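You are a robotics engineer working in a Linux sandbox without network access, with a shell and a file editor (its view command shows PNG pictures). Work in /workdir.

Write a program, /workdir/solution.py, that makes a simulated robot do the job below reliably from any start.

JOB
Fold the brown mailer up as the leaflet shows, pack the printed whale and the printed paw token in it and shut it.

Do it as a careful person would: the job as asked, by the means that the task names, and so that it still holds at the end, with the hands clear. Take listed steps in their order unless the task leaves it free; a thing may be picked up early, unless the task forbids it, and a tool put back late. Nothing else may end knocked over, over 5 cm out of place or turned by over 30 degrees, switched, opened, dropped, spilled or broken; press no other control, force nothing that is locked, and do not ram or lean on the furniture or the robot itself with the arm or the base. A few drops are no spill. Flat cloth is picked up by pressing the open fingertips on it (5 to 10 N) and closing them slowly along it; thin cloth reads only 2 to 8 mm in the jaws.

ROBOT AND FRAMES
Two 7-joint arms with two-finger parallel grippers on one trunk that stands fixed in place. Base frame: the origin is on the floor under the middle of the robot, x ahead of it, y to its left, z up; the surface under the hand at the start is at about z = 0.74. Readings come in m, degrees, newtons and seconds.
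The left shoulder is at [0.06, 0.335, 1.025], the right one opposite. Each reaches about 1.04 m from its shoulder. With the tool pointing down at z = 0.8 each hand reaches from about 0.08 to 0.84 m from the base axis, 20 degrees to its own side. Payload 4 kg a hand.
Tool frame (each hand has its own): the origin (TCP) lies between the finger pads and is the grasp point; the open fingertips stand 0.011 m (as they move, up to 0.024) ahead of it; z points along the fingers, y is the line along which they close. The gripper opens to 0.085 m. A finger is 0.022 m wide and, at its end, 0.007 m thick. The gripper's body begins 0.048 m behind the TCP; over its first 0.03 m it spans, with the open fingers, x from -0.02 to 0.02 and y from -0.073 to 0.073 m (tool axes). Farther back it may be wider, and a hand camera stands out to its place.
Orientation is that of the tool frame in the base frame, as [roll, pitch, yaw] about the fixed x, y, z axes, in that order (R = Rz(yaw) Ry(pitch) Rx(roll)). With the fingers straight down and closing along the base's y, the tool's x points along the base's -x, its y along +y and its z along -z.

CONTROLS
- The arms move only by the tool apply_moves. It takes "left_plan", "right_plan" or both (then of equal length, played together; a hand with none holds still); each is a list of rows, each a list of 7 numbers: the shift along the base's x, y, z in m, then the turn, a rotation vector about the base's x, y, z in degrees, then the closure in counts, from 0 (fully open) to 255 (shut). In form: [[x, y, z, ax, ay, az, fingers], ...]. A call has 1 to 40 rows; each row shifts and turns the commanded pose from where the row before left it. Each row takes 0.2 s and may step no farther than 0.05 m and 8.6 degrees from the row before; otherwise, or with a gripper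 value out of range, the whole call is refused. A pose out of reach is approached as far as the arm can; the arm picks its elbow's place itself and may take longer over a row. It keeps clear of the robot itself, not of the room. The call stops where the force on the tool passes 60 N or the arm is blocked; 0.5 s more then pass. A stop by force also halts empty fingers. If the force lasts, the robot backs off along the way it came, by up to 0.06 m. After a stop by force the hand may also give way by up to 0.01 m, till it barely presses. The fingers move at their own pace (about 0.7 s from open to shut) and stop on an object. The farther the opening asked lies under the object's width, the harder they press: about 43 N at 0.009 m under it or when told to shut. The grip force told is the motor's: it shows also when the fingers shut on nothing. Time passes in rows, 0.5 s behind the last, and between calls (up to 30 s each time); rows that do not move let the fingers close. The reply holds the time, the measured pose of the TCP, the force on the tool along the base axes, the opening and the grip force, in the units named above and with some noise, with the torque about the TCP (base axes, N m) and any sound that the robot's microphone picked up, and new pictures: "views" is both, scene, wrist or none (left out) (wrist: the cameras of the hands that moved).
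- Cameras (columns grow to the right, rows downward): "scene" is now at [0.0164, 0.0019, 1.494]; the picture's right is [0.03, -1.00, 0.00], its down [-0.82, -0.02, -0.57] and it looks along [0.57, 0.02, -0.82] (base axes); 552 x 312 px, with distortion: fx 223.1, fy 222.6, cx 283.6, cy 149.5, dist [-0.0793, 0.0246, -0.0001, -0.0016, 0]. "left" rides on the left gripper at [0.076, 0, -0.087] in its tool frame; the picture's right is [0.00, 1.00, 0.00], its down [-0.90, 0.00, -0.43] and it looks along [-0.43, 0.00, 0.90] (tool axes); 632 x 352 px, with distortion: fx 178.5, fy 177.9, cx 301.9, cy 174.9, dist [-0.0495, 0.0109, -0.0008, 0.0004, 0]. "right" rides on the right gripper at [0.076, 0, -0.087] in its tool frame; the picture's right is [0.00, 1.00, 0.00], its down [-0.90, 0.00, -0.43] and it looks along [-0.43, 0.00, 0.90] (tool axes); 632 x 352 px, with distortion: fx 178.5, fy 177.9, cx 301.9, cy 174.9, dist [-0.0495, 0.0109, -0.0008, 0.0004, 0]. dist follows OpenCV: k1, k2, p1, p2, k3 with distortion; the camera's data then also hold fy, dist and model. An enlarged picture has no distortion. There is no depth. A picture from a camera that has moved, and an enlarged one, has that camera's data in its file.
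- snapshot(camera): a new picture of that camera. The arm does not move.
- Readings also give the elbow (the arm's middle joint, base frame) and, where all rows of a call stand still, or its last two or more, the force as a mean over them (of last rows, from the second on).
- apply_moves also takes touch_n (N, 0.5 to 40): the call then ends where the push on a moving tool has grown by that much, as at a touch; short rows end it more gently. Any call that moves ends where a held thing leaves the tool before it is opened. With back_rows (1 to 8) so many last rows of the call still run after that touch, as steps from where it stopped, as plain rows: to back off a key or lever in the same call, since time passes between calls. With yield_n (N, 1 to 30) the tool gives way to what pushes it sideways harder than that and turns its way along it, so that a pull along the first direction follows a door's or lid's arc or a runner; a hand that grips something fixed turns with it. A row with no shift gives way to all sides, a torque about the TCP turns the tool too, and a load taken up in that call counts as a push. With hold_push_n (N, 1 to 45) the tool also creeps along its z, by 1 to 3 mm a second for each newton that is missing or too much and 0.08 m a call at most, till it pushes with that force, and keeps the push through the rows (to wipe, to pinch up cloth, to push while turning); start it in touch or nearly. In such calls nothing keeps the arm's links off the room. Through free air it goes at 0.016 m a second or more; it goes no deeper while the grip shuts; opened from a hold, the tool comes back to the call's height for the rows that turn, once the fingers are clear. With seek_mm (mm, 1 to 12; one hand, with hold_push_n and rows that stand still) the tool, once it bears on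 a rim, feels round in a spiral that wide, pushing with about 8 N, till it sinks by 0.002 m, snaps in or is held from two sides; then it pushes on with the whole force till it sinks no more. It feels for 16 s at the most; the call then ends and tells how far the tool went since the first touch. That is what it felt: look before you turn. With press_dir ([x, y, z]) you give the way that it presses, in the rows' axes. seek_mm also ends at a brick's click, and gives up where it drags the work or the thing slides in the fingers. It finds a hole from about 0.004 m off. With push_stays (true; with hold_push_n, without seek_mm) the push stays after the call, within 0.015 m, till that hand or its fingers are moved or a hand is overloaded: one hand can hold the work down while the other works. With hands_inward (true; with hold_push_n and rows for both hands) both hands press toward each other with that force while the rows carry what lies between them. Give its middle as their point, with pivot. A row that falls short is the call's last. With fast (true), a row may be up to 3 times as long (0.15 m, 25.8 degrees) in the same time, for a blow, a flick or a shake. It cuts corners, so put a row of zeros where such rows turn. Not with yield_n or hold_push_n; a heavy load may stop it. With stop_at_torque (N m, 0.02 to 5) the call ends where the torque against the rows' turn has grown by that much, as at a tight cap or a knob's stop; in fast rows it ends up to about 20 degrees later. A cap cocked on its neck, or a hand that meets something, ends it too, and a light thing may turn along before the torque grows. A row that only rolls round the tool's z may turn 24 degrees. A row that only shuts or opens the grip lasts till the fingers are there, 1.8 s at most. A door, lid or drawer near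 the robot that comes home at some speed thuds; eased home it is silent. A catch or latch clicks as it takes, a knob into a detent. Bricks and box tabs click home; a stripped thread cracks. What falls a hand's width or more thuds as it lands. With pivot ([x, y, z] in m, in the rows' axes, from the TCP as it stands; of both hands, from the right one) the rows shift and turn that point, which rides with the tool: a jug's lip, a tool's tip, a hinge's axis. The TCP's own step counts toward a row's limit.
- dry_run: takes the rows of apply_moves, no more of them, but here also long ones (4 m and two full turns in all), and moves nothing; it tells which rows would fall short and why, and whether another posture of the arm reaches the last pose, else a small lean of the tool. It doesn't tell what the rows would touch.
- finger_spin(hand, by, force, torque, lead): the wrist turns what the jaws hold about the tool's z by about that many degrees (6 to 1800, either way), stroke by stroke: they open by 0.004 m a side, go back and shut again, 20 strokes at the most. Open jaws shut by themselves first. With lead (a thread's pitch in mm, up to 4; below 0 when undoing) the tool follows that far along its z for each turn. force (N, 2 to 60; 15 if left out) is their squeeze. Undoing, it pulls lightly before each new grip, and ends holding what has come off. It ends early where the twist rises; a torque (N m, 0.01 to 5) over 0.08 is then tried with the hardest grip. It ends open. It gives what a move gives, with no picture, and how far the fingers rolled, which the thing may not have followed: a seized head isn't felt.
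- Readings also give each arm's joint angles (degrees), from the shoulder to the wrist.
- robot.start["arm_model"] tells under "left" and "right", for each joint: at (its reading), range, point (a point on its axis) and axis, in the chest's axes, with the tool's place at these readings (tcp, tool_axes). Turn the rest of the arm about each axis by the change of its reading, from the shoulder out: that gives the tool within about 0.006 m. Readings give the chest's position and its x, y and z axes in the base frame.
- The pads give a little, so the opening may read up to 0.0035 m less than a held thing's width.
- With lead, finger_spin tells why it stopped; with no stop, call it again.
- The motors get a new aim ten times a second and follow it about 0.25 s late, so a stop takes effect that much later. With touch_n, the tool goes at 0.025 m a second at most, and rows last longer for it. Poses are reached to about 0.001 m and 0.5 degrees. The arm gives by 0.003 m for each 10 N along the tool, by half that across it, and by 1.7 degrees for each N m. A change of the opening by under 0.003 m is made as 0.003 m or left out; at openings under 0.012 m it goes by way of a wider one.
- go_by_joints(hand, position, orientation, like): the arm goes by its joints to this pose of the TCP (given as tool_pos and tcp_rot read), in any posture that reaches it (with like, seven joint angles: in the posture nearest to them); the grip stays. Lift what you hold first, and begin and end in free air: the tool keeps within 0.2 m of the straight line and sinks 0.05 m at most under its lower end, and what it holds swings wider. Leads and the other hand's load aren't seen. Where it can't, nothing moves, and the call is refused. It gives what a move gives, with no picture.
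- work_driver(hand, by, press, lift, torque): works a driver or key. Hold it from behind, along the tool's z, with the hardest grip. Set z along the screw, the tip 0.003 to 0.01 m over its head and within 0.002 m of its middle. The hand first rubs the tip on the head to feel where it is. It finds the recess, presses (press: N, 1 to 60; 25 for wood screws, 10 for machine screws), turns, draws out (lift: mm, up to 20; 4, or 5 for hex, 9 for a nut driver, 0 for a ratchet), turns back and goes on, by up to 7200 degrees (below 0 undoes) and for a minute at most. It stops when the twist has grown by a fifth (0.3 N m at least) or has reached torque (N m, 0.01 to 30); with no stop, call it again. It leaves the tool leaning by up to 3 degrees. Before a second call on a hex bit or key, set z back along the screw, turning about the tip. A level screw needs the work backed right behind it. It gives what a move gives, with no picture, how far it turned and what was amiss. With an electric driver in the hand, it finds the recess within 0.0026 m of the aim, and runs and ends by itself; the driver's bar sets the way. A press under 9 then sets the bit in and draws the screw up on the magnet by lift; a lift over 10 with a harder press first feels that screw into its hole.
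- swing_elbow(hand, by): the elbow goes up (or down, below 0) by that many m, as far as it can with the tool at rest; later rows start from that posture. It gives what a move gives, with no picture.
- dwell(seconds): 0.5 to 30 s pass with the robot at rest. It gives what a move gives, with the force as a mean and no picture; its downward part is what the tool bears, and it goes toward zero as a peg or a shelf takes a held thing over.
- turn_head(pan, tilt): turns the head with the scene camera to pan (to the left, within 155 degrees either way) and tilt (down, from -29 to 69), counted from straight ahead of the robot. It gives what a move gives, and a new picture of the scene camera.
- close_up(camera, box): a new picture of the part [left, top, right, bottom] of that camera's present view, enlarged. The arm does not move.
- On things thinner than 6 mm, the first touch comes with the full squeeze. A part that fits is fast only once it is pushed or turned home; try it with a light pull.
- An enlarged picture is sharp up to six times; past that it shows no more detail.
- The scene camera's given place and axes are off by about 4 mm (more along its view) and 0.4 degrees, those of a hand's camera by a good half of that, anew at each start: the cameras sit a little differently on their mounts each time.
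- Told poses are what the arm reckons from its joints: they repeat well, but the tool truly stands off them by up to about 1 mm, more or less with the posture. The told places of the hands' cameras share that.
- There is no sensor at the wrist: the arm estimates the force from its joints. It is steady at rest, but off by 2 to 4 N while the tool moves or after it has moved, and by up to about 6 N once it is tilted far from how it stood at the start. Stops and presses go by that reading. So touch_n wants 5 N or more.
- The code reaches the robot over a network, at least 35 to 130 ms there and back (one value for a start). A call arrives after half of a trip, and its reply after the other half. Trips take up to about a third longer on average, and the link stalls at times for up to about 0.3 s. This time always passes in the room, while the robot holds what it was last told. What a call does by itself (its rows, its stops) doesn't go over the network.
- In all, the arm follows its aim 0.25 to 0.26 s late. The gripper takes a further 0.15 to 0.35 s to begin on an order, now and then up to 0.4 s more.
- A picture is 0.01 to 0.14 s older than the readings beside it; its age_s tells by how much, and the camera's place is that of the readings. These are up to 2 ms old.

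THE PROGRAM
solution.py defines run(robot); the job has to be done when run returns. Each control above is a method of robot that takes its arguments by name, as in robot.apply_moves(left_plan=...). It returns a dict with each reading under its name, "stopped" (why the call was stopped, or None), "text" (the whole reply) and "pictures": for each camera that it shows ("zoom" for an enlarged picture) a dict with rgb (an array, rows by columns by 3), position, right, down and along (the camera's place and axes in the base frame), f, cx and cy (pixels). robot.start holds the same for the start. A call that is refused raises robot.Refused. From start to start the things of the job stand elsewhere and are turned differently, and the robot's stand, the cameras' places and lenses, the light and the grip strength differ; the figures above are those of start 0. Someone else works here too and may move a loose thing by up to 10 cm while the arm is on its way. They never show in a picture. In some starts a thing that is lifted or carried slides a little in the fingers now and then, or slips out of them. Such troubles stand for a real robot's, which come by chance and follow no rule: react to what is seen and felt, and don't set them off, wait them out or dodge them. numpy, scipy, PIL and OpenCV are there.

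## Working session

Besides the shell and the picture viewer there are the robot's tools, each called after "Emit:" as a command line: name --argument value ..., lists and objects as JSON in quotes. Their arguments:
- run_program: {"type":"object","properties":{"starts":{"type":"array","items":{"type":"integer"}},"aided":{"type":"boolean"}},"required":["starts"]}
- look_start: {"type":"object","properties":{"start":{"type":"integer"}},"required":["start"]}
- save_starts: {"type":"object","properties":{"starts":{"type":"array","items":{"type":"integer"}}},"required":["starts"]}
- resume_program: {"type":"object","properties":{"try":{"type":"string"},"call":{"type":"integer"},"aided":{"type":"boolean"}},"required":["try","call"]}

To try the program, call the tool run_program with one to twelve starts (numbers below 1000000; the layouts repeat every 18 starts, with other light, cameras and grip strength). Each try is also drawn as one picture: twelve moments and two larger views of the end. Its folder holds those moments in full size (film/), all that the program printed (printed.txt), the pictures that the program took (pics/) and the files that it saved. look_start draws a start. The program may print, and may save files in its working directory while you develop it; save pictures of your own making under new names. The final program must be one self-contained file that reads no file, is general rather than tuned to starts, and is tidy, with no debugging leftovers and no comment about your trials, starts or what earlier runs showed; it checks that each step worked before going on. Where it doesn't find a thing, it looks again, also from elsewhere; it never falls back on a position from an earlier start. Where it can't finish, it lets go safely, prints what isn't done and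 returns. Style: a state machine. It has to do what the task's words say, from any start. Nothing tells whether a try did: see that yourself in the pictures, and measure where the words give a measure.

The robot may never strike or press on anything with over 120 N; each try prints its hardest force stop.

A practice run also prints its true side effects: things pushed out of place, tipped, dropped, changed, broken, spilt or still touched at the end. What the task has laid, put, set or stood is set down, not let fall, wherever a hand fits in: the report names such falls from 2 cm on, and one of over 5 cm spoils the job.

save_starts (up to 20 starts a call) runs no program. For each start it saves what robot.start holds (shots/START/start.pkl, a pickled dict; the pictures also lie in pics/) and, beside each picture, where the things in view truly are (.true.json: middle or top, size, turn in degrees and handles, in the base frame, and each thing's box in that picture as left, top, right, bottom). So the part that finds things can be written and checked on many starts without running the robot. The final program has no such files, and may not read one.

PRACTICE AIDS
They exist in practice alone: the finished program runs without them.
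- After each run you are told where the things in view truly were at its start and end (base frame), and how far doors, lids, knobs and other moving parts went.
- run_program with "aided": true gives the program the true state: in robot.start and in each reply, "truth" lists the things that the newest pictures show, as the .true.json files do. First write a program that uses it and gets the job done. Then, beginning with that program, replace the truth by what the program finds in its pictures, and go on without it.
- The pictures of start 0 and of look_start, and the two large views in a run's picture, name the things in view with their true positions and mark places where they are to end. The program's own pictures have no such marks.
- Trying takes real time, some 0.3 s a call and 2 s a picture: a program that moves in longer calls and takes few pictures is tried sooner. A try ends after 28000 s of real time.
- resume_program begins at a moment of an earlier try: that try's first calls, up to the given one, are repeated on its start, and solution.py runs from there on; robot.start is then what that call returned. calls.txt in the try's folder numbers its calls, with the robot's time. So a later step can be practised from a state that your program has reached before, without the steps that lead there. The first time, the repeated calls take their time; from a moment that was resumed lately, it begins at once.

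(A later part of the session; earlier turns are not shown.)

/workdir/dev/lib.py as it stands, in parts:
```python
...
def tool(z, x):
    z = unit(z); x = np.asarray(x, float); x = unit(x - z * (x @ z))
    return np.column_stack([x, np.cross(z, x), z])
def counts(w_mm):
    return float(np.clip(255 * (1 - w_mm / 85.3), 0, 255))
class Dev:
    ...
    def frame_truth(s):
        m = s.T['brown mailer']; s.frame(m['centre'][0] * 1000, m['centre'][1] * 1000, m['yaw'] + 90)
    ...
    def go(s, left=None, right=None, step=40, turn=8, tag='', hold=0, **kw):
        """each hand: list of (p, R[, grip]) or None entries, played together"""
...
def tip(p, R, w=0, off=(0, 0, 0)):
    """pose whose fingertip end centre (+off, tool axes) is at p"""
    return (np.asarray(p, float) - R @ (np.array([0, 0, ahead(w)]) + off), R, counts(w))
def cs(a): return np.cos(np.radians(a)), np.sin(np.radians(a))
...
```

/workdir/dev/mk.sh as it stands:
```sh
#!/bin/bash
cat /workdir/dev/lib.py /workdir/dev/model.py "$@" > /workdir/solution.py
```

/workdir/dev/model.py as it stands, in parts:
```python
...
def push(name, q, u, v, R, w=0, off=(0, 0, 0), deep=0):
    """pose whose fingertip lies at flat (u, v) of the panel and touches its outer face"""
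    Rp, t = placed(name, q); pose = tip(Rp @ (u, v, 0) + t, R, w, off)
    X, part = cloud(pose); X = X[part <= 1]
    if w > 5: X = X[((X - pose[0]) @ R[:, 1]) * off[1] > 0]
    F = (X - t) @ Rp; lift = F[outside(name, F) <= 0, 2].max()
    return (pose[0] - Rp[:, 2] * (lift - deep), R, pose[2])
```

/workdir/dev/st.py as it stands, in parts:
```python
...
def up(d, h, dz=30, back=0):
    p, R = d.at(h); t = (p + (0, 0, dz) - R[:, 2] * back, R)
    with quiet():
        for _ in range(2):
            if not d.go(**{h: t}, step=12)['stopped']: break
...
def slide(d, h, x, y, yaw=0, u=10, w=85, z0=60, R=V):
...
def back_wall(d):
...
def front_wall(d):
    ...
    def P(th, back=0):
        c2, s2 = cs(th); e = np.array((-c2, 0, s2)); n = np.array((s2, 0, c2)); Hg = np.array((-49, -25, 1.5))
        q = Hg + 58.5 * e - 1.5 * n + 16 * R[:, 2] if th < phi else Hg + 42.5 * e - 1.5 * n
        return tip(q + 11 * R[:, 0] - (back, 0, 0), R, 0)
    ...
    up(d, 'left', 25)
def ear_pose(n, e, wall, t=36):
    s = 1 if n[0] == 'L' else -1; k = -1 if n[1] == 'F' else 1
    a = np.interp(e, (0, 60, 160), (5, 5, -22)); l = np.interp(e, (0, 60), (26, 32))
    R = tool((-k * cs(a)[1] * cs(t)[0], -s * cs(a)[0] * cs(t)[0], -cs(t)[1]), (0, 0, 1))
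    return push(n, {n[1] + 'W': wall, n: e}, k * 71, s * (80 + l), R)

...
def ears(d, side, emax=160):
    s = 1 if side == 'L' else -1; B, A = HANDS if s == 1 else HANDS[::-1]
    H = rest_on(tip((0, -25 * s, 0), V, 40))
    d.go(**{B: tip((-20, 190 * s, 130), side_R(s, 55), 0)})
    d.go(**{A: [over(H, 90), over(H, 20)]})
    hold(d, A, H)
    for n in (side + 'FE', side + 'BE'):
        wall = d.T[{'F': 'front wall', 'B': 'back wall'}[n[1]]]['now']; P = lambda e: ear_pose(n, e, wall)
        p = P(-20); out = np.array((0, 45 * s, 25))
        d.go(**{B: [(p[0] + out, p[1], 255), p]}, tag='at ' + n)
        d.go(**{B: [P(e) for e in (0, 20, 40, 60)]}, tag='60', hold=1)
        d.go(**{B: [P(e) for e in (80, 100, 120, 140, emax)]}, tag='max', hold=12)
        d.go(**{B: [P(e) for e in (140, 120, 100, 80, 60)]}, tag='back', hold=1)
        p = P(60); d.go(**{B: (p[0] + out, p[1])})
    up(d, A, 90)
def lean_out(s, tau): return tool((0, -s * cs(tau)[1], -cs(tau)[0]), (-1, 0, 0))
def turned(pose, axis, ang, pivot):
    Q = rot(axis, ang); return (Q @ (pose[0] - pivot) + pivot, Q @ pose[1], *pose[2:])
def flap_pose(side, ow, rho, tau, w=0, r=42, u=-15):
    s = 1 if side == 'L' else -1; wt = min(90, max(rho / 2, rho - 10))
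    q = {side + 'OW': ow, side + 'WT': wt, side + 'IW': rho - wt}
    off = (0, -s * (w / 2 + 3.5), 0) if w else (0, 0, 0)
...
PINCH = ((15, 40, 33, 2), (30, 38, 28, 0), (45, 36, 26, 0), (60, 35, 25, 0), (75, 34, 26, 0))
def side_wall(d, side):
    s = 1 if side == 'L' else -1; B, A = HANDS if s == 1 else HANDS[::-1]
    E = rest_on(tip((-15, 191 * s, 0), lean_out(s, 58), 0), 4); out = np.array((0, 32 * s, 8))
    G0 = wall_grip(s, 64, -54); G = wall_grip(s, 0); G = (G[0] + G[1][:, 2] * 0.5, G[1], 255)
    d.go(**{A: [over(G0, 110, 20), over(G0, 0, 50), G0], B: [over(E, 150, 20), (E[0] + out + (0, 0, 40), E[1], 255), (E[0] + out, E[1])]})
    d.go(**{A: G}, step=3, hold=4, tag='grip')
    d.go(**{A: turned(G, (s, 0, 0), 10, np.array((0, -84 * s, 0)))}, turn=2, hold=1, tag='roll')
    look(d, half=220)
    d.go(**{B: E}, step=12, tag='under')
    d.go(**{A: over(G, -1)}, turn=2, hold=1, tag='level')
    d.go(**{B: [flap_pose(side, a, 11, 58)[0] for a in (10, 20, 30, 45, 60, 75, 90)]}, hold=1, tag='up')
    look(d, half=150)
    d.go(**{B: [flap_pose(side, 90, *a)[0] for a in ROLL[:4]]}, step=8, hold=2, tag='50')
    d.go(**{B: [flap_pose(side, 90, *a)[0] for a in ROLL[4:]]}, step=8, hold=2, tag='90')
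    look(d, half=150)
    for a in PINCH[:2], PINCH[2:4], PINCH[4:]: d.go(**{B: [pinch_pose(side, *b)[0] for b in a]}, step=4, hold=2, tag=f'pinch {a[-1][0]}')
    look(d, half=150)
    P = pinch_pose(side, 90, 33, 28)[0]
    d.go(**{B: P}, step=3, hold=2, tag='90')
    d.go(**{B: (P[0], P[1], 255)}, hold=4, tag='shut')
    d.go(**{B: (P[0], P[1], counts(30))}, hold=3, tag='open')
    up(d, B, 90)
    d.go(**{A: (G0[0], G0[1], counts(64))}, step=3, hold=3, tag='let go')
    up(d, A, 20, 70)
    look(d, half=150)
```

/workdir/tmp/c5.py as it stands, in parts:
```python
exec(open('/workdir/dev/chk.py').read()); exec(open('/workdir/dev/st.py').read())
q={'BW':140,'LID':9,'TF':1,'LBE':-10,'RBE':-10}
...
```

```bash
cd /workdir; python3 - <<'EOF'
s=open('dev/st.py').read()
s=s.replace("p = P(-20); out","p = P(-30); out")
s=s.replace('''        p = P(60); d.go(**{B: (p[0] + out, p[1])})
    up(d, A, 90)
''','''        p = P(60); d.go(**{B: (p[0] + out, p[1])})
    if side == 'R':
        RB = tool((-.15, -s * cs(32)[0], -cs(32)[1]), (0, 0, 1)); P = lambda th: push('TF', {'BW': th}, 226, 50 * s, RB); p = P(48)
        d.go(**{B: [(np.array((90, 220 * s, 170)), RB), (p[0] + (0, 90 * s, 20), RB), p] + [P(a) for a in (60, 70, 80, 90, 97)]}, tag='BW up', hold=5)
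        d.go(**{B: [P(a) for a in (85, 75, 65)]}, tag='BW free', hold=1)
        p = P(65); d.go(**{B: (p[0] + (0, 110 * s, 20), RB)})
    up(d, A, 90)
''')
s=s.replace("def ear_pose(n, e, wall, t=36):","def ear_pose(n, e, wall, t=36, h=74):").replace("k * 71, s * (80 + l)","k * h, s * (80 + l)")
s=s.replace("d.go(**{B: (P[0], P[1], counts(30))}, hold=3, tag='open')","d.go(**{B: (P[0], P[1], counts(30))}, hold=3, tag='open')\n    if stop: return").replace("def side_wall(d, side):","def side_wall(d, side, stop=False):")
open('dev/st.py','w').write(s)
EOF
cat > dev/e18.py <<'EOF'
def run(robot):
    d = Dev(robot); d.frame_truth()
    back_wall(d)
    front_wall(d)
    d.go(left=tip((10,0,120),V,85), right=tip((-60,-225,200),V))
    slide(d,'left',470,0,u=0)
    up(d,'left',110)
    ears(d,'L')
    ears(d,'R')
    d.frame_truth()
    side_wall(d,'L',True)
EOF
dev/mk.sh dev/st.py dev/e18.py
```

```text
(no output)
```

Emit:
resume_program --try "016_start0" --call 16 --aided true

```text
start 0: the program ran to its end; ended at 253 s after 106 calls; force stops 1, the hardest at 60 N; side effects: order box on the floor; picture: runs/023_start0/film.png
truly, at the start (base frame, m): brown mailer middle [0.54, -0.032, 0.741], turned -79.0 degrees; printed whale middle [0.546, 0.302, 0.748], turned 154.0 degrees; brown mailer inside top [0.544, -0.031, 0.743], turned -79.0 degrees; printed paw token middle [0.565, -0.351, 0.748], turned -108.0 degrees; brown mailer left inner wall middle [0.506, 0.142, 0.741], turned to -0.0 degrees (shut 90.0, open 0.0); brown mailer right front ear middle [0.484, -0.146, 0.741], turned to -0.0 degrees (shut 90.0, open 0.0); brown mailer right inner wall middle [0.575, -0.206, 0.741], turned to -0.0 degrees (shut 90.0, open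 0.0); brown mailer right wall top middle [0.569, -0.175, 0.741], turned to -0.0 degrees (shut 90.0, open 0.0); brown mailer left wall top middle [0.512, 0.111, 0.741], turned to -0.0 degrees (shut 90.0, open 0.0); brown mailer left front ear middle [0.445, 0.052, 0.741], turned to -0.0 degrees (shut 90.0, open 0.0); brown mailer right outer wall middle [0.562, -0.143, 0.741], turned to -0.0 degrees (shut 90.0, open 0.0); brown mailer left outer wall middle [0.518, 0.079, 0.741], turned to -0.0 degrees (shut 90.0, open 0.0); brown mailer left back ear middle [0.596, 0.082, 0.741], turned to 0.0 degrees (shut 90.0, open 0.0); brown mailer right back ear middle [0.635, -0.116, 0.741], turned to 0.0 degrees (shut 90.0, open 0.0); brown mailer front wall middle [0.464, -0.047, 0.741], turned to 0.0 degrees (shut 90.0, open 0.0); shipping box middle [0.688, -0.338, 0.77], turned 87.0 degrees
truly, at the end (base frame, m): brown mailer middle [0.193, -0.338, 0.056], turned 169.0 degrees; printed whale middle [0.537, 0.275, 0.748], turned 154.0 degrees; brown mailer inside top [0.193, -0.336, 0.061], turned 169.0 degrees; printed paw token middle [0.565, -0.351, 0.748], turned -108.0 degrees; shipping box middle [0.688, -0.338, 0.77], turned 87.0 degrees; mailer leaflet middle [0.947, 0.003, 0.873], turned -95.0 degrees
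truly, parts that move: brown mailer left inner wall turns from 90 (shut) to 0 (open) degrees: -0 at the start, -0 to -0 on the way, -0 at the end; brown mailer right front ear turns from 90 (shut) to 0 (open) degrees: -0 at the start, -18.1 to 147.5 on the way, 71.9 at the end; brown mailer right inner wall turns from 90 (shut) to 0 (open) degrees: -0 at the start, -0 to 0.5 on the way, 0.2 at the end; brown mailer right wall top turns from 90 (shut) to 0 (open) degrees: -0 at the start, -0.5 to 2.4 on the way, 0.9 at the end; brown mailer left wall top turns from 90 (shut) to 0 (open) degrees: -0 at the start, -0 to 4.5 on the way, 1 at the end; brown mailer left front ear turns from 90 (shut) to 0 (open) degrees: -0 at the start, -18.1 to 19 on the way, 9 at the end; brown mailer right outer wall turns from 90 (shut) to 0 (open) degrees: -0 at the start, -2.9 to 6.2 on the way, 6.2 at the end; brown mailer left outer wall turns from 90 (shut) to 0 (open) degrees: -0 at the start, -5.7 to 1.3 on the way, 0.4 at the end
0.0 || stops so far: 1, the hardest at 60 N  > BW=55.4 FW=83.7 LBE=-5.4 LID=-11.5 RBE=8.6 RFE=71.9 RLW=-11.3 ROW=6.2 RWT=0.9 TF=1.4 | M [-183.9 -148.8  -43. ] yaw 38.0 tilt 29
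#91 t232 roll | R [-38.4 -50.5  62.7] e[10.6  0.  -1.6] 1.1d F[2.  0.8 0.1] w0.0 || heard: thud / stops so far: 1, the hardest at 60 N  >  | M [-149.5 -414.1 -684. ] yaw 259.0 tilt 88
#92 zoom scene   >  | M [-149.5 -414.1 -684. ] yaw 259.0 tilt 88
#93 t234 under | L [-13.1 217.   31.6] e[1.9 5.5 8.8] 2.6d F[-0.3  7.6 19.6] w0.0 || stops so far: 1, the hardest at 60 N  >  | M [-149.5 -414.1 -684. ] yaw 259.0 tilt 88
#94 t236 level | R [-38.5 -40.2  54.5] e[10.5 -0.3 -2.1] 0.8d F[1.4 1.2 2.3] w0.0 || stops so far: 1, the hardest at 60 N  >  | M [-149.5 -414.1 -684. ] yaw 259.0 tilt 88
#95 t238 up | L [-15.4  98.4 122.2] e[-0.4 -0.4 -0.1] 0.1d F[0.  4.1 1.8] w0.0 || stops so far: 1, the hardest at 60 N  >  | M [-149.5 -414.1 -684. ] yaw 259.0 tilt 88
#96 zoom scene   >  | M [-149.5 -414.1 -684. ] yaw 259.0 tilt 88
#97 t240 50 | L [-15.   86.8  78.3] e[ 0.   0.4 -0.2] 0.1d F[1.3 3.2 2.6] w69.5 || stops so far: 1, the hardest at 60 N  >  | M [-149.5 -414.1 -684. ] yaw 259.0 tilt 88
#98 t242 90 | L [-14.7  74.   65.5] e[ 0.3  0.4 -0.4] 0.2d F[-0.4  3.3  1.4] w61.6 || stops so far: 1, the hardest at 60 N  >  | M [-149.5 -414.1 -684. ] yaw 259.0 tilt 88
#99 zoom scene   >  | M [-149.5 -414.1 -684. ] yaw 259.0 tilt 88
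#100 t244 pinch 30 | L [-5.2 70.8 56.2] e[-0.2 -0.3 -0. ] 0.2d F[0.9 2.5 1.7] w44.6 || stops so far: 1, the hardest at 60 N  >  | M [-149.5 -414.1 -684. ] yaw 259.0 tilt 88
#101 t246 pinch 60 | L [-4.8 77.1 51.5] e[0.2 0.6 0.1] 0.3d F[0.3 2.3 1.8] w27.4 || stops so far: 1, the hardest at 60 N  >  | M [-149.5 -414.1 -684. ] yaw 259.0 tilt 88
#102 t247 pinch 75 | L [-5.4 78.  51.2] e[-0.4 -0.5 -0.2] 0.2d F[2.2 2.  1.7] w18.4 || stops so far: 1, the hardest at 60 N  >  | M [-149.5 -414.1 -684. ] yaw 259.0 tilt 88
#103 zoom scene   >  | M [-149.5 -414.1 -684. ] yaw 259.0 tilt 88
#104 t249 90 | L [-4.6 79.4 52.4] e[ 0.4 -0.  -0. ] 0.3d F[-1.   2.4  1.1] w8.6 || stops so far: 1, the hardest at 60 N  >  | M [-149.5 -414.1 -684. ] yaw 259.0 tilt 88
#105 t251 shut | L [-4.6 79.4 52.4] e[ 0.4 -0.  -0. ] 0.3d F[-0.9  2.2  1.4] w0.0 || stops so far: 1, the hardest at 60 N  >  | M [-149.5 -414.1 -684. ] yaw 259.0 tilt 88
#106 t253 open | L [-4.6 79.5 52.3] e[ 0.4  0.1 -0.1] 0.3d F[-0.9  2.2  1.2] w29.9 || stops so far: 1, the hardest at 60 N  >  | M [-149.5 -414.1 -684. ] yaw 259.0 tilt 88
```

```bash
cd /workdir; head -30 runs/023_start0/printed.txt | cut -c1-260
```

```text
#3 t31 seesaw | R [-101.9  -20.8   14. ] e[-0.5 -0.8  0.9] 0.1d F[0.7 2.3 3.5] w59.8  > FW=-2.1 | M [-2. -0. 10.] yaw -1.0 tilt 10
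#5 zoom scene   > FW=-2.1 | M [-2. -0. 10.] yaw -1.0 tilt 10
#6 t33 under | L [229.7  68.4  25.2] e[ 0.1 -1.9 -0.9] 0.2d F[0.3 3.4 2.3] w0.0  > FW=-2.1 | M [-2. -0. 10.] yaw -1.0 tilt 10
#7 t35 let down | R [-101.1  -21.1   39.8] e[ 0.2 -1.1  0.7] 0.1d F[0.4 0.5 0.8] w59.8  > FW=-1.6 | M [-1. -0.  8.] yaw -1.0 tilt 7
#11 t42 hold | R [-32.2 -19.5  22.9] e[0. 0. 0.] 0.0d F[-4.6 -1.6 34.4] w61.9  > BW=7.4 FW=-1.6 LID=5.5 | M [-1. -1.  1.] yaw -1.0 tilt 0
#12 t44 60 | L [155.6  69.5 158.1] e[-0.3 -0.8 -0.8] 0.2d F[2.9 2.5 2.2] w0.0  > BW=52.3 FW=-1.6 LID=10.8 TF=2.1 | M [-1. -1.  1.] yaw -1.0 tilt 0
#13 t47 110 | L [180.4  68.9 136.9] e[-0.3 -1.5 -0.8] 0.2d F[1.4 3.1 2. ] w0.0  > BW=48.7 FW=-1.6 LID=1.6 TF=1.6 | M [-1. -1.  1.] yaw -1.0 tilt 0
#19 t59 hold | R [   0.6 -171.2   20.4] e[0. 0. 0.] 0.0d F[-4.1  0.2 34.4] w73.1  > BW=47.9 FW=-1.5 LID=1.5 RIW=0.3 TF=1.5 | M [-4.  -2.1  2. ] yaw -1.0 tilt 0
#20 t62 130 | L [-51.9  68.9 156. ] e[ 0.1 -1.4 -1.5] 0.2d F[1.9 4.6 3.6] w0.0  > LID=7.1 RIW=0.5 RWT=-0.5 TF=1.5 | M [-4.  -2.1  2. ] yaw -1.0 tilt 0
#21 t64 142 | L [-78.5  68.8 132.1] e[ 0.7 -1.5 -0.9] 0.2d F[1.9 3.4 2.4] w0.0  > FW=-1.5 LBE=-0.6 LID=8.9 RBE=-0.6 RIW=0.5 RWT=-0.5 TF=1.5 | M [-4.  -2.1  2. ] yaw -1.0 tilt 0
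#22 t64 147 | L [-88.6  68.6 120.3] e[ 0.4 -1.8 -0.8] 0.3d F[2.7 2.5 3.1] w0.0  > FW=-1.5 LID=13.9 RBE=-2.4 RIW=0.5 RWT=-0.5 TF=1.5 | M [-4.  -2.1  2. ] yaw -1.0 tilt 0
#23 t80 dwelt | L [-88.7  68.6 120.4] e[ 0.3 -1.8 -0.7] 0.2d F[1.6 2.5 3.6] w0.0  > FW=-1.5 LID=12.7 RBE=-4.2 RIW=0.5 RWT=-0.5 TF=1.5 | M [-4.  -2.1  2. ] yaw -1.0 tilt 0
#24 zoom scene   > FW=-1.5 LID=12.7 RBE=-4.2 RIW=0.5 RWT=-0.5 TF=1.5 | M [-4.  -2.1  2. ] yaw -1.0 tilt 0
#25 t84 back | L [168.5  69.  148. ] e[-0.4 -1.4 -0.9] 0.2d F[0.8 2.7 1.7] w0.0  > BW=80.3 FW=-1.5 LBE=-1.1 LID=1.4 RBE=-1.1 RIW=0.5 RWT=-0.5 TF=1.5 | M [-4.  -2.1  2. ] yaw -1.0 tilt 0
#33 t104 hold | L [21.6 10.4 25. ] e[0. 0. 0.] 0.0d F[-7.5  9.2 35.4] w0.0  > BW=70.9 FW=-1.5 LBE=-1.1 LID=0.7 RBE=-1.1 | M [-4.  -2.1  1. ] yaw -1.0 tilt 0
#34 t105 under | R [-122.1  -24.6   -4.4] e[-1.   0.4 -1.8] 0.3d F[-2.2  2.3  0.5] w0.0  > BW=70.9 LBE=-1.1 LID=0.7 RBE=-1.1 | M [-3.9 -3.1  1. ] yaw -1.0 tilt 0
#35 t107 55 | R [-98.8 -25.   47.3] e[-1.3 -0.  -1.7] 0.4d F[-3.1  1.7 -3.5] w0.0  > BW=70.9 FW=56.1 LBE=-1.1 LID=0.7 RBE=-1.1 | M [-3.9 -3.1  1. ] yaw -1.0 tilt 0
#36 t110 143 | R [-33.8 -24.4  49.3] e[-3.3  0.6  1.2] 0.4d F[-9.  -0.6  6.2] w0.0  > BW=70.9 FW=141.7 LBE=-1.1 LFE=-13.1 LID=0.7 RBE=-1.1 RFE=-13.1 RWT=-0.4 | M [-3.9 -3.1  1. ] yaw -1.0 tilt 0
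#37 t125 dwelt | R [-32.5 -24.7  48.6] e[-2.   0.3  0.5] 0.4d F[-6.8 -0.4  4.8] w0.0  > BW=70.9 FW=142.7 LBE=-1.1 LFE=-18.1 LID=0.7 RBE=-1.1 RFE=-18.1 RWT=-0.4 | M [-2.9 -3.1  1. ] yaw -1.0 tilt 0
#38 zoom scene   > BW=70.9 FW=142.7 LBE=-1.1 LFE=-18.1 LID=0.7 RBE=-1.1 RFE=-18.1 RWT=-0.4 | M [-2.9 -3.1  1. ] yaw -1.0 tilt 0
#39 t127 back | R [-97.4 -25.3  48.1] e[-0.1 -0.3 -0.5] 0.4d F[-0.5  0.5  1.8] w0.0  > BW=70.9 FW=85.1 LBE=-1.1 LFE=-6.6 LID=0.7 RBE=-1.1 RFE=-6.6 | M [-2.9 -3.1  1. ] yaw -1.0 tilt 0
slid [0.476, -0.003, 0.741] 0.0
slid [0.471, -0.002, 0.741] 0.0
#57 t160 hold | R [ -0.7 -23.1  24.5] e[0. 0. 0.] 0.0d F[-9.2 -4.  35. ] w42.1  > BW=70.7 FW=84.7 LBE=-1.1 LFE=-6.6 LOW=0.3 RBE=-1.1 RFE=-6.6 ROW=0.3 RWT=-0.3 | M [0. 0. 1.] yaw 0.0 tilt 0
#58 t162 at LFE | L [-87.4 110.   36.6] e[-0.7  0.  -0.9] 0.4d F[0.4 2.2 0.7] w0.0  > BW=70.7 FW=84.7 LFE=-6.6 LOW=0.3 RBE=-1.1 RFE=-6.6 ROW=0.3 RWT=-0.3 | M [0. 0. 1.] yaw 0.0 tilt 0
#59 t163 60 | L [-32.9 128.8  42.9] e[-2.1  4.   0.2] 0.2d F[-7.6 10.2  3.6] w0.0  > BW=70.7 FW=104.2 LBE=-1.1 LFE=19.0 LOW=-2.6 LWT=2.0 RBE=-1.1 RFE=-6.6 ROW=0.7 RWT=-0.3 | M [5. 0. 2.] yaw -2.0 tilt 1
#60 t167 max | L [-16.8  89.1  46.8] e[ 6.7 17.5  4.3] 2.1d F[-0.2 30.4 16.2] w0.0  > BW=70.8 FW=111.9 LBE=-1.1 LFE=18.6 LOW=-5.7 LWT=4.5 RBE=-1.1 RFE=-6.6 ROW=2.1 RWT=-0.3 | M [17. -8.  4.] yaw -10.0 tilt 1
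#61 t169 back | L [-30.7 125.3  42.2] e[ 0.1  0.5 -0.5] 0.2d F[0.4 0.8 4.1] w0.0  > BW=70.8 FW=85.1 LBE=-1.1 LFE=7.4 LWT=1.2 RBE=-1.1 RFE=-6.6 ROW=0.7 RWT=-0.3 | M [19. -7.  1.] yaw -12.0 tilt 0
#63 t172 at LBE | L [102.4 117.5  25.9] e[ 7.3 10.  -0.9] 1.0d F[ 6.8 11.8  4.2] w0.0  > BW=74.5 FW=85.1 LBE=-20.2 LFE=7.4 LWT=1.2 RBE=-1.1 RFE=-6.6 ROW=0.6 | M [19. -7.  1.] yaw -12.0 tilt 0
#64 t173 60 | L [ 37.8 126.   47. ] e[-0.4  0.4  0.4] 0.3d F[0.1 3.2 2.5] w0.0  > BW=70.5 FW=85.1 LBE=-5.4 LFE=7.4 LWT=1.2 RBE=-1.1 RFE=-6.6 ROW=0.6 | M [19. -7.  1.] yaw -12.0 tilt 0
```

```bash
cd /workdir; ls; ls dev runs; cat dev/lib.py
```

```text
dev
pics
runs
shots
solution.py
start0
tmp
dev:
chk.py
e1.py
e10.py
e11.py
e12.py
e13.py
e14.py
e15.py
e16.py
e17.py
e18.py
e2.py
e3.py
e4.py
e5.py
e6.py
e7.py
e8.py
e9.py
kin.py
lib.py
mk.sh
model.py
sheet.py
st.py
util.py

runs:
002_start0
003_start0
004_start0
005_start0
006_start0
007_start0
008_start0
009_start0
010_start0
011_start0
012_start0
013_start0
014_start0
015_start0
016_start0
017_start0
018_start0
019_start0
020_start0
021_start0
022_start0
023_start0
import numpy as np, cv2, time
from scipy.spatial.transform import Rotation as Rot
np.set_printoptions(precision=1, suppress=True, linewidth=200)
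HANDS = ('left', 'right')
def unit(v):
    v = np.asarray(v, float); return v / np.linalg.norm(v)
def rz(d): return Rot.from_euler('z', d, degrees=True).as_matrix()
def rot(axis, d): return Rot.from_rotvec(unit(axis) * d, degrees=True).as_matrix()
def tool(z, x):
    z = unit(z); x = np.asarray(x, float); x = unit(x - z * (x @ z))
    return np.column_stack([x, np.cross(z, x), z])
def counts(w_mm):
    return float(np.clip(255 * (1 - w_mm / 85.3), 0, 255))
class Dev:
    verbose = True
    """poses in the mailer frame, mm; z = 0 on the table"""
    def __init__(s, robot, grip=None):
        s.robot = robot; s.r = robot.start; s.T = {}
        s.cmd = {}; s.grip = {}
        for h in HANDS:
            s.sync(h); s.grip[h] = 255 if s.r[h + '_grip_width'] < 0.005 else counts(s.r[h + '_grip_width'] * 1000)
            if s.r[h + '_grip_width'] > 0.084: s.grip[h] = 0
        if grip: s.grip.update(grip)
        s.O = np.array([500., 0, 740]); s.A = np.eye(3); s.n = 0; s.shots = []
        s.note(s.r)
    def note(s, r):
        s.r = {**s.r, **r}; s.last = r; s.k = getattr(s, 'k', 0) + 1
        for t in r.get('truth') or []:
            s.T[t['name'].replace('brown mailer ', '')] = dict(t, t=s.k)
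        return r
    def frame(s, x, y, yaw):
        s.O = np.array([x, y, 740.]); s.A = rz(yaw)
    def frame_truth(s):
        m = s.T['brown mailer']; s.frame(m['centre'][0] * 1000, m['centre'][1] * 1000, m['yaw'] + 90)
    def meas_w(s, h):
        return np.array(s.r[h + '_tool_pos']) * 1000, Rot.from_euler('xyz', s.r[h + '_tcp_rot'], degrees=True).as_matrix()
    def sync(s, h): s.cmd[h] = s.meas_w(h)
    def loc(s, pose): return s.A.T @ (pose[0] - s.O), s.A.T @ pose[1]
    def wor(s, pose): return s.O + s.A @ np.asarray(pose[0], float), s.A @ pose[1]
    def at(s, h): return s.loc(s.cmd[h])
    def meas(s, h): return s.loc(s.meas_w(h))
    def force(s, h): return s.A.T @ np.array(s.r[h + '_force'])
    def go(s, left=None, right=None, step=40, turn=8, tag='', hold=0, **kw):
        """each hand: list of (p, R[, grip]) or None entries, played together"""
        W = {h: w for h, w in zip(HANDS, (left, right)) if w is not None}
        W = {h: [w] if isinstance(w, tuple) else list(w) for h, w in W.items()}
        n = max(len(w) for w in W.values())
        rows = {h: [] for h in W}; cur = {h: s.cmd[h] for h in W}; track = {h: [] for h in W}
        for i in range(n):
            seg = {}; k = 1
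            for h, w in W.items():
                e = w[i] if i < len(w) else None
                if e is None: tgt = cur[h]
                else:
                    c = s.loc(cur[h])
                    tgt = s.wor((c[0] if e[0] is None else e[0], c[1] if e[1] is None else e[1]))
                    if len(e) > 2: s.grip[h] = e[2]
                d = tgt[0] - cur[h][0]; rv = Rot.from_matrix(tgt[1] @ cur[h][1].T).as_rotvec(degrees=True)
                k = max(k, int(np.ceil(np.linalg.norm(d) / step - 1e-6)), int(np.ceil(np.linalg.norm(rv) / turn - 1e-6)))
                seg[h] = d, rv; cur[h] = tgt
            for h in W:
                rows[h] += [[*map(float, seg[h][0] / k / 1000), *map(float, seg[h][1] / k), s.grip[h]]] * k
        for h in W: rows[h] += [[0, 0, 0, 0, 0, 0, s.grip[h]]] * hold
        N = len(next(iter(rows.values()))); views = kw.pop('views', None)
        for a in range(0, N, 40):
            k2 = dict(kw)
            if views and a + 40 >= N: k2['views'] = views
            r = s.note(s.robot.apply_moves(**{h + '_plan': rows[h][a:a + 40] for h in W}, **k2)); s.n += 1
            short = 'out of reach' in r['text'] or 'short by' in r['text']
            if r['stopped'] or short: break
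        for h in W:
            if r['stopped'] or short or 'hold_push_n' in kw or 'yield_n' in kw: s.sync(h)
            else: s.cmd[h] = cur[h]
        s.log(tag, list(W))
        return r
    def log(s, tag, hs=HANDS):
        if not tag and not s.r["stopped"] and "short" not in s.r["text"]: return
        r = s.r; out = f"#{s.n} t{r['t']:.0f} {tag}"
        for h in hs:
            m = s.meas(h); c = s.at(h)
            ang = np.linalg.norm(Rot.from_matrix(m[1] @ c[1].T).as_rotvec(degrees=True))
            out += f" | {h[0].upper()} {m[0]} e{m[0]-c[0]} {ang:.1f}d F{s.force(h)} w{r[h+'_grip_width']*1000:.1f}"
        if r['stopped']: out += ' STOP ' + ('touch' if 'as much as was asked' in r['stopped'] else str(r['stopped'])[:150])
        known = ('stopped in', 't:', 'left_', 'right_', 'chest', 'head', 'left joints', 'right joints', 'truth')
        extra = [l for l in r['text'].split('\n') if l and not l.startswith(known)]
        if extra: out += ' || ' + ' / '.join(extra)[:400]
        print(out, end='' if 'truth' in s.last and s.verbose else '\n')
        if 'truth' in s.last and s.verbose: s.angles()
    def angles(s, fresh=True):
        ab = lambda n: ''.join(w[0] for w in n.split()).upper() if n != 'lid' else 'LID'
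        o = ' '.join(f"{ab(n)}={t['now']:.1f}" for n, t in sorted(s.T.items()) if 'now' in t and abs(t['now']) >= 0.3 and (t['t'] == s.k or not fresh))
        m = s.T.get('brown mailer')
        if m: o += f" | M {s.A.T @ (np.array(m['centre'])*1000 - s.O)} yaw {m['yaw']+90} tilt {m['tilt']}" + ('' if m['t'] == s.k else ' (old)')
        print('  >', o)
    def project(s, pic, P):
        d = np.atleast_2d(P) / 1000 - pic['position']
        z = d @ pic['along']; x = d @ pic['right'] / z; y = d @ pic['down'] / z
        if pic.get('dist') is not None:
            k1, k2, p1, p2, k3 = pic['dist']; q = x * x + y * y; g = 1 + k1 * q + k2 * q * q + k3 * q ** 3
            x, y = x * g + 2 * p1 * x * y + p2 * (q + 2 * x * x), y * g + p1 * (q + 2 * y * y) + 2 * p2 * x * y
        return np.column_stack([pic['cx'] + pic['f'] * x, pic['cy'] + pic.get('fy', pic['f']) * y])
    def cam(s, c):
        if c == 'scene': return s.scene if hasattr(s, 'scene') else s.robot.start['pictures']['scene']
        p, R = s.meas_w(c)
        return dict(position=(p + R @ [76, 0, -87]) / 1000, right=R @ [0, 1, 0], down=R @ [-.903, 0, -.43], along=R @ [-.43, 0, .903], f=178.5, cx=301.9, cy=174.9, dist=[-0.0495, 0.0109, -0.0008, 0.0004, 0])
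    def zoom(s, c='scene', p=(0, 0, 30), half=150, tag=''):
        if c == 'scene' and not hasattr(s, 'scene'):
            s.scene = (s.robot.start.get('pictures') or {}).get('scene')
            if s.scene is None: s.scene = s.note(s.robot.snapshot(camera='scene'))['pictures']['scene']; s.n += 1
        pic = s.cam(c); P = s.O + s.A @ np.array(p, float)
        u, v = s.project(pic, P)[0]; w = half / 1000 * pic['f'] / ((P / 1000 - pic['position']) @ pic['along'])
        Wd, Hd = (552, 312) if c == 'scene' else (632, 352)
        w = min(w, Wd / 2 - 1); hh = w * Hd / Wd
        u = np.clip(u, w, Wd - w); v = np.clip(v, hh, Hd - hh)
        r = s.note(s.robot.close_up(camera=c, box=[int(u - w), int(v - hh), int(u + w), int(v + hh)])); s.n += 1
        print(f'#{s.n} zoom {c} {tag}', end=''); s.angles()
        return r['pictures']['zoom']
    def snap(s, c, tag=''):
        r = s.note(s.robot.snapshot(camera=c)); s.n += 1
        print(f'#{s.n} snap {c} {tag}'); s.angles()
        return r['pictures'][c]
    def joints(s, h, pose, **kw):
        p, R = s.wor(pose)
        s.note(s.robot.go_by_joints(hand=h, position=list(map(float, p / 1000)), orientation=list(map(float, Rot.from_matrix(R).as_euler('xyz', degrees=True))), **kw)); s.n += 1
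        s.sync(h); s.log('joints', [h]); print('    ', s.r[h + '_joint angles'])
DOWN = (0, 0, -1)

def ahead(w): return 11 + np.sqrt(56.4 ** 2 - (w / 2 - 5.5) ** 2) - 42.9
def tip(p, R, w=0, off=(0, 0, 0)):
    """pose whose fingertip end centre (+off, tool axes) is at p"""
    return (np.asarray(p, float) - R @ (np.array([0, 0, ahead(w)]) + off), R, counts(w))
def cs(a): return np.cos(np.radians(a)), np.sin(np.radians(a))
import io, contextlib
def quiet(): return contextlib.redirect_stdout(io.StringIO())
```

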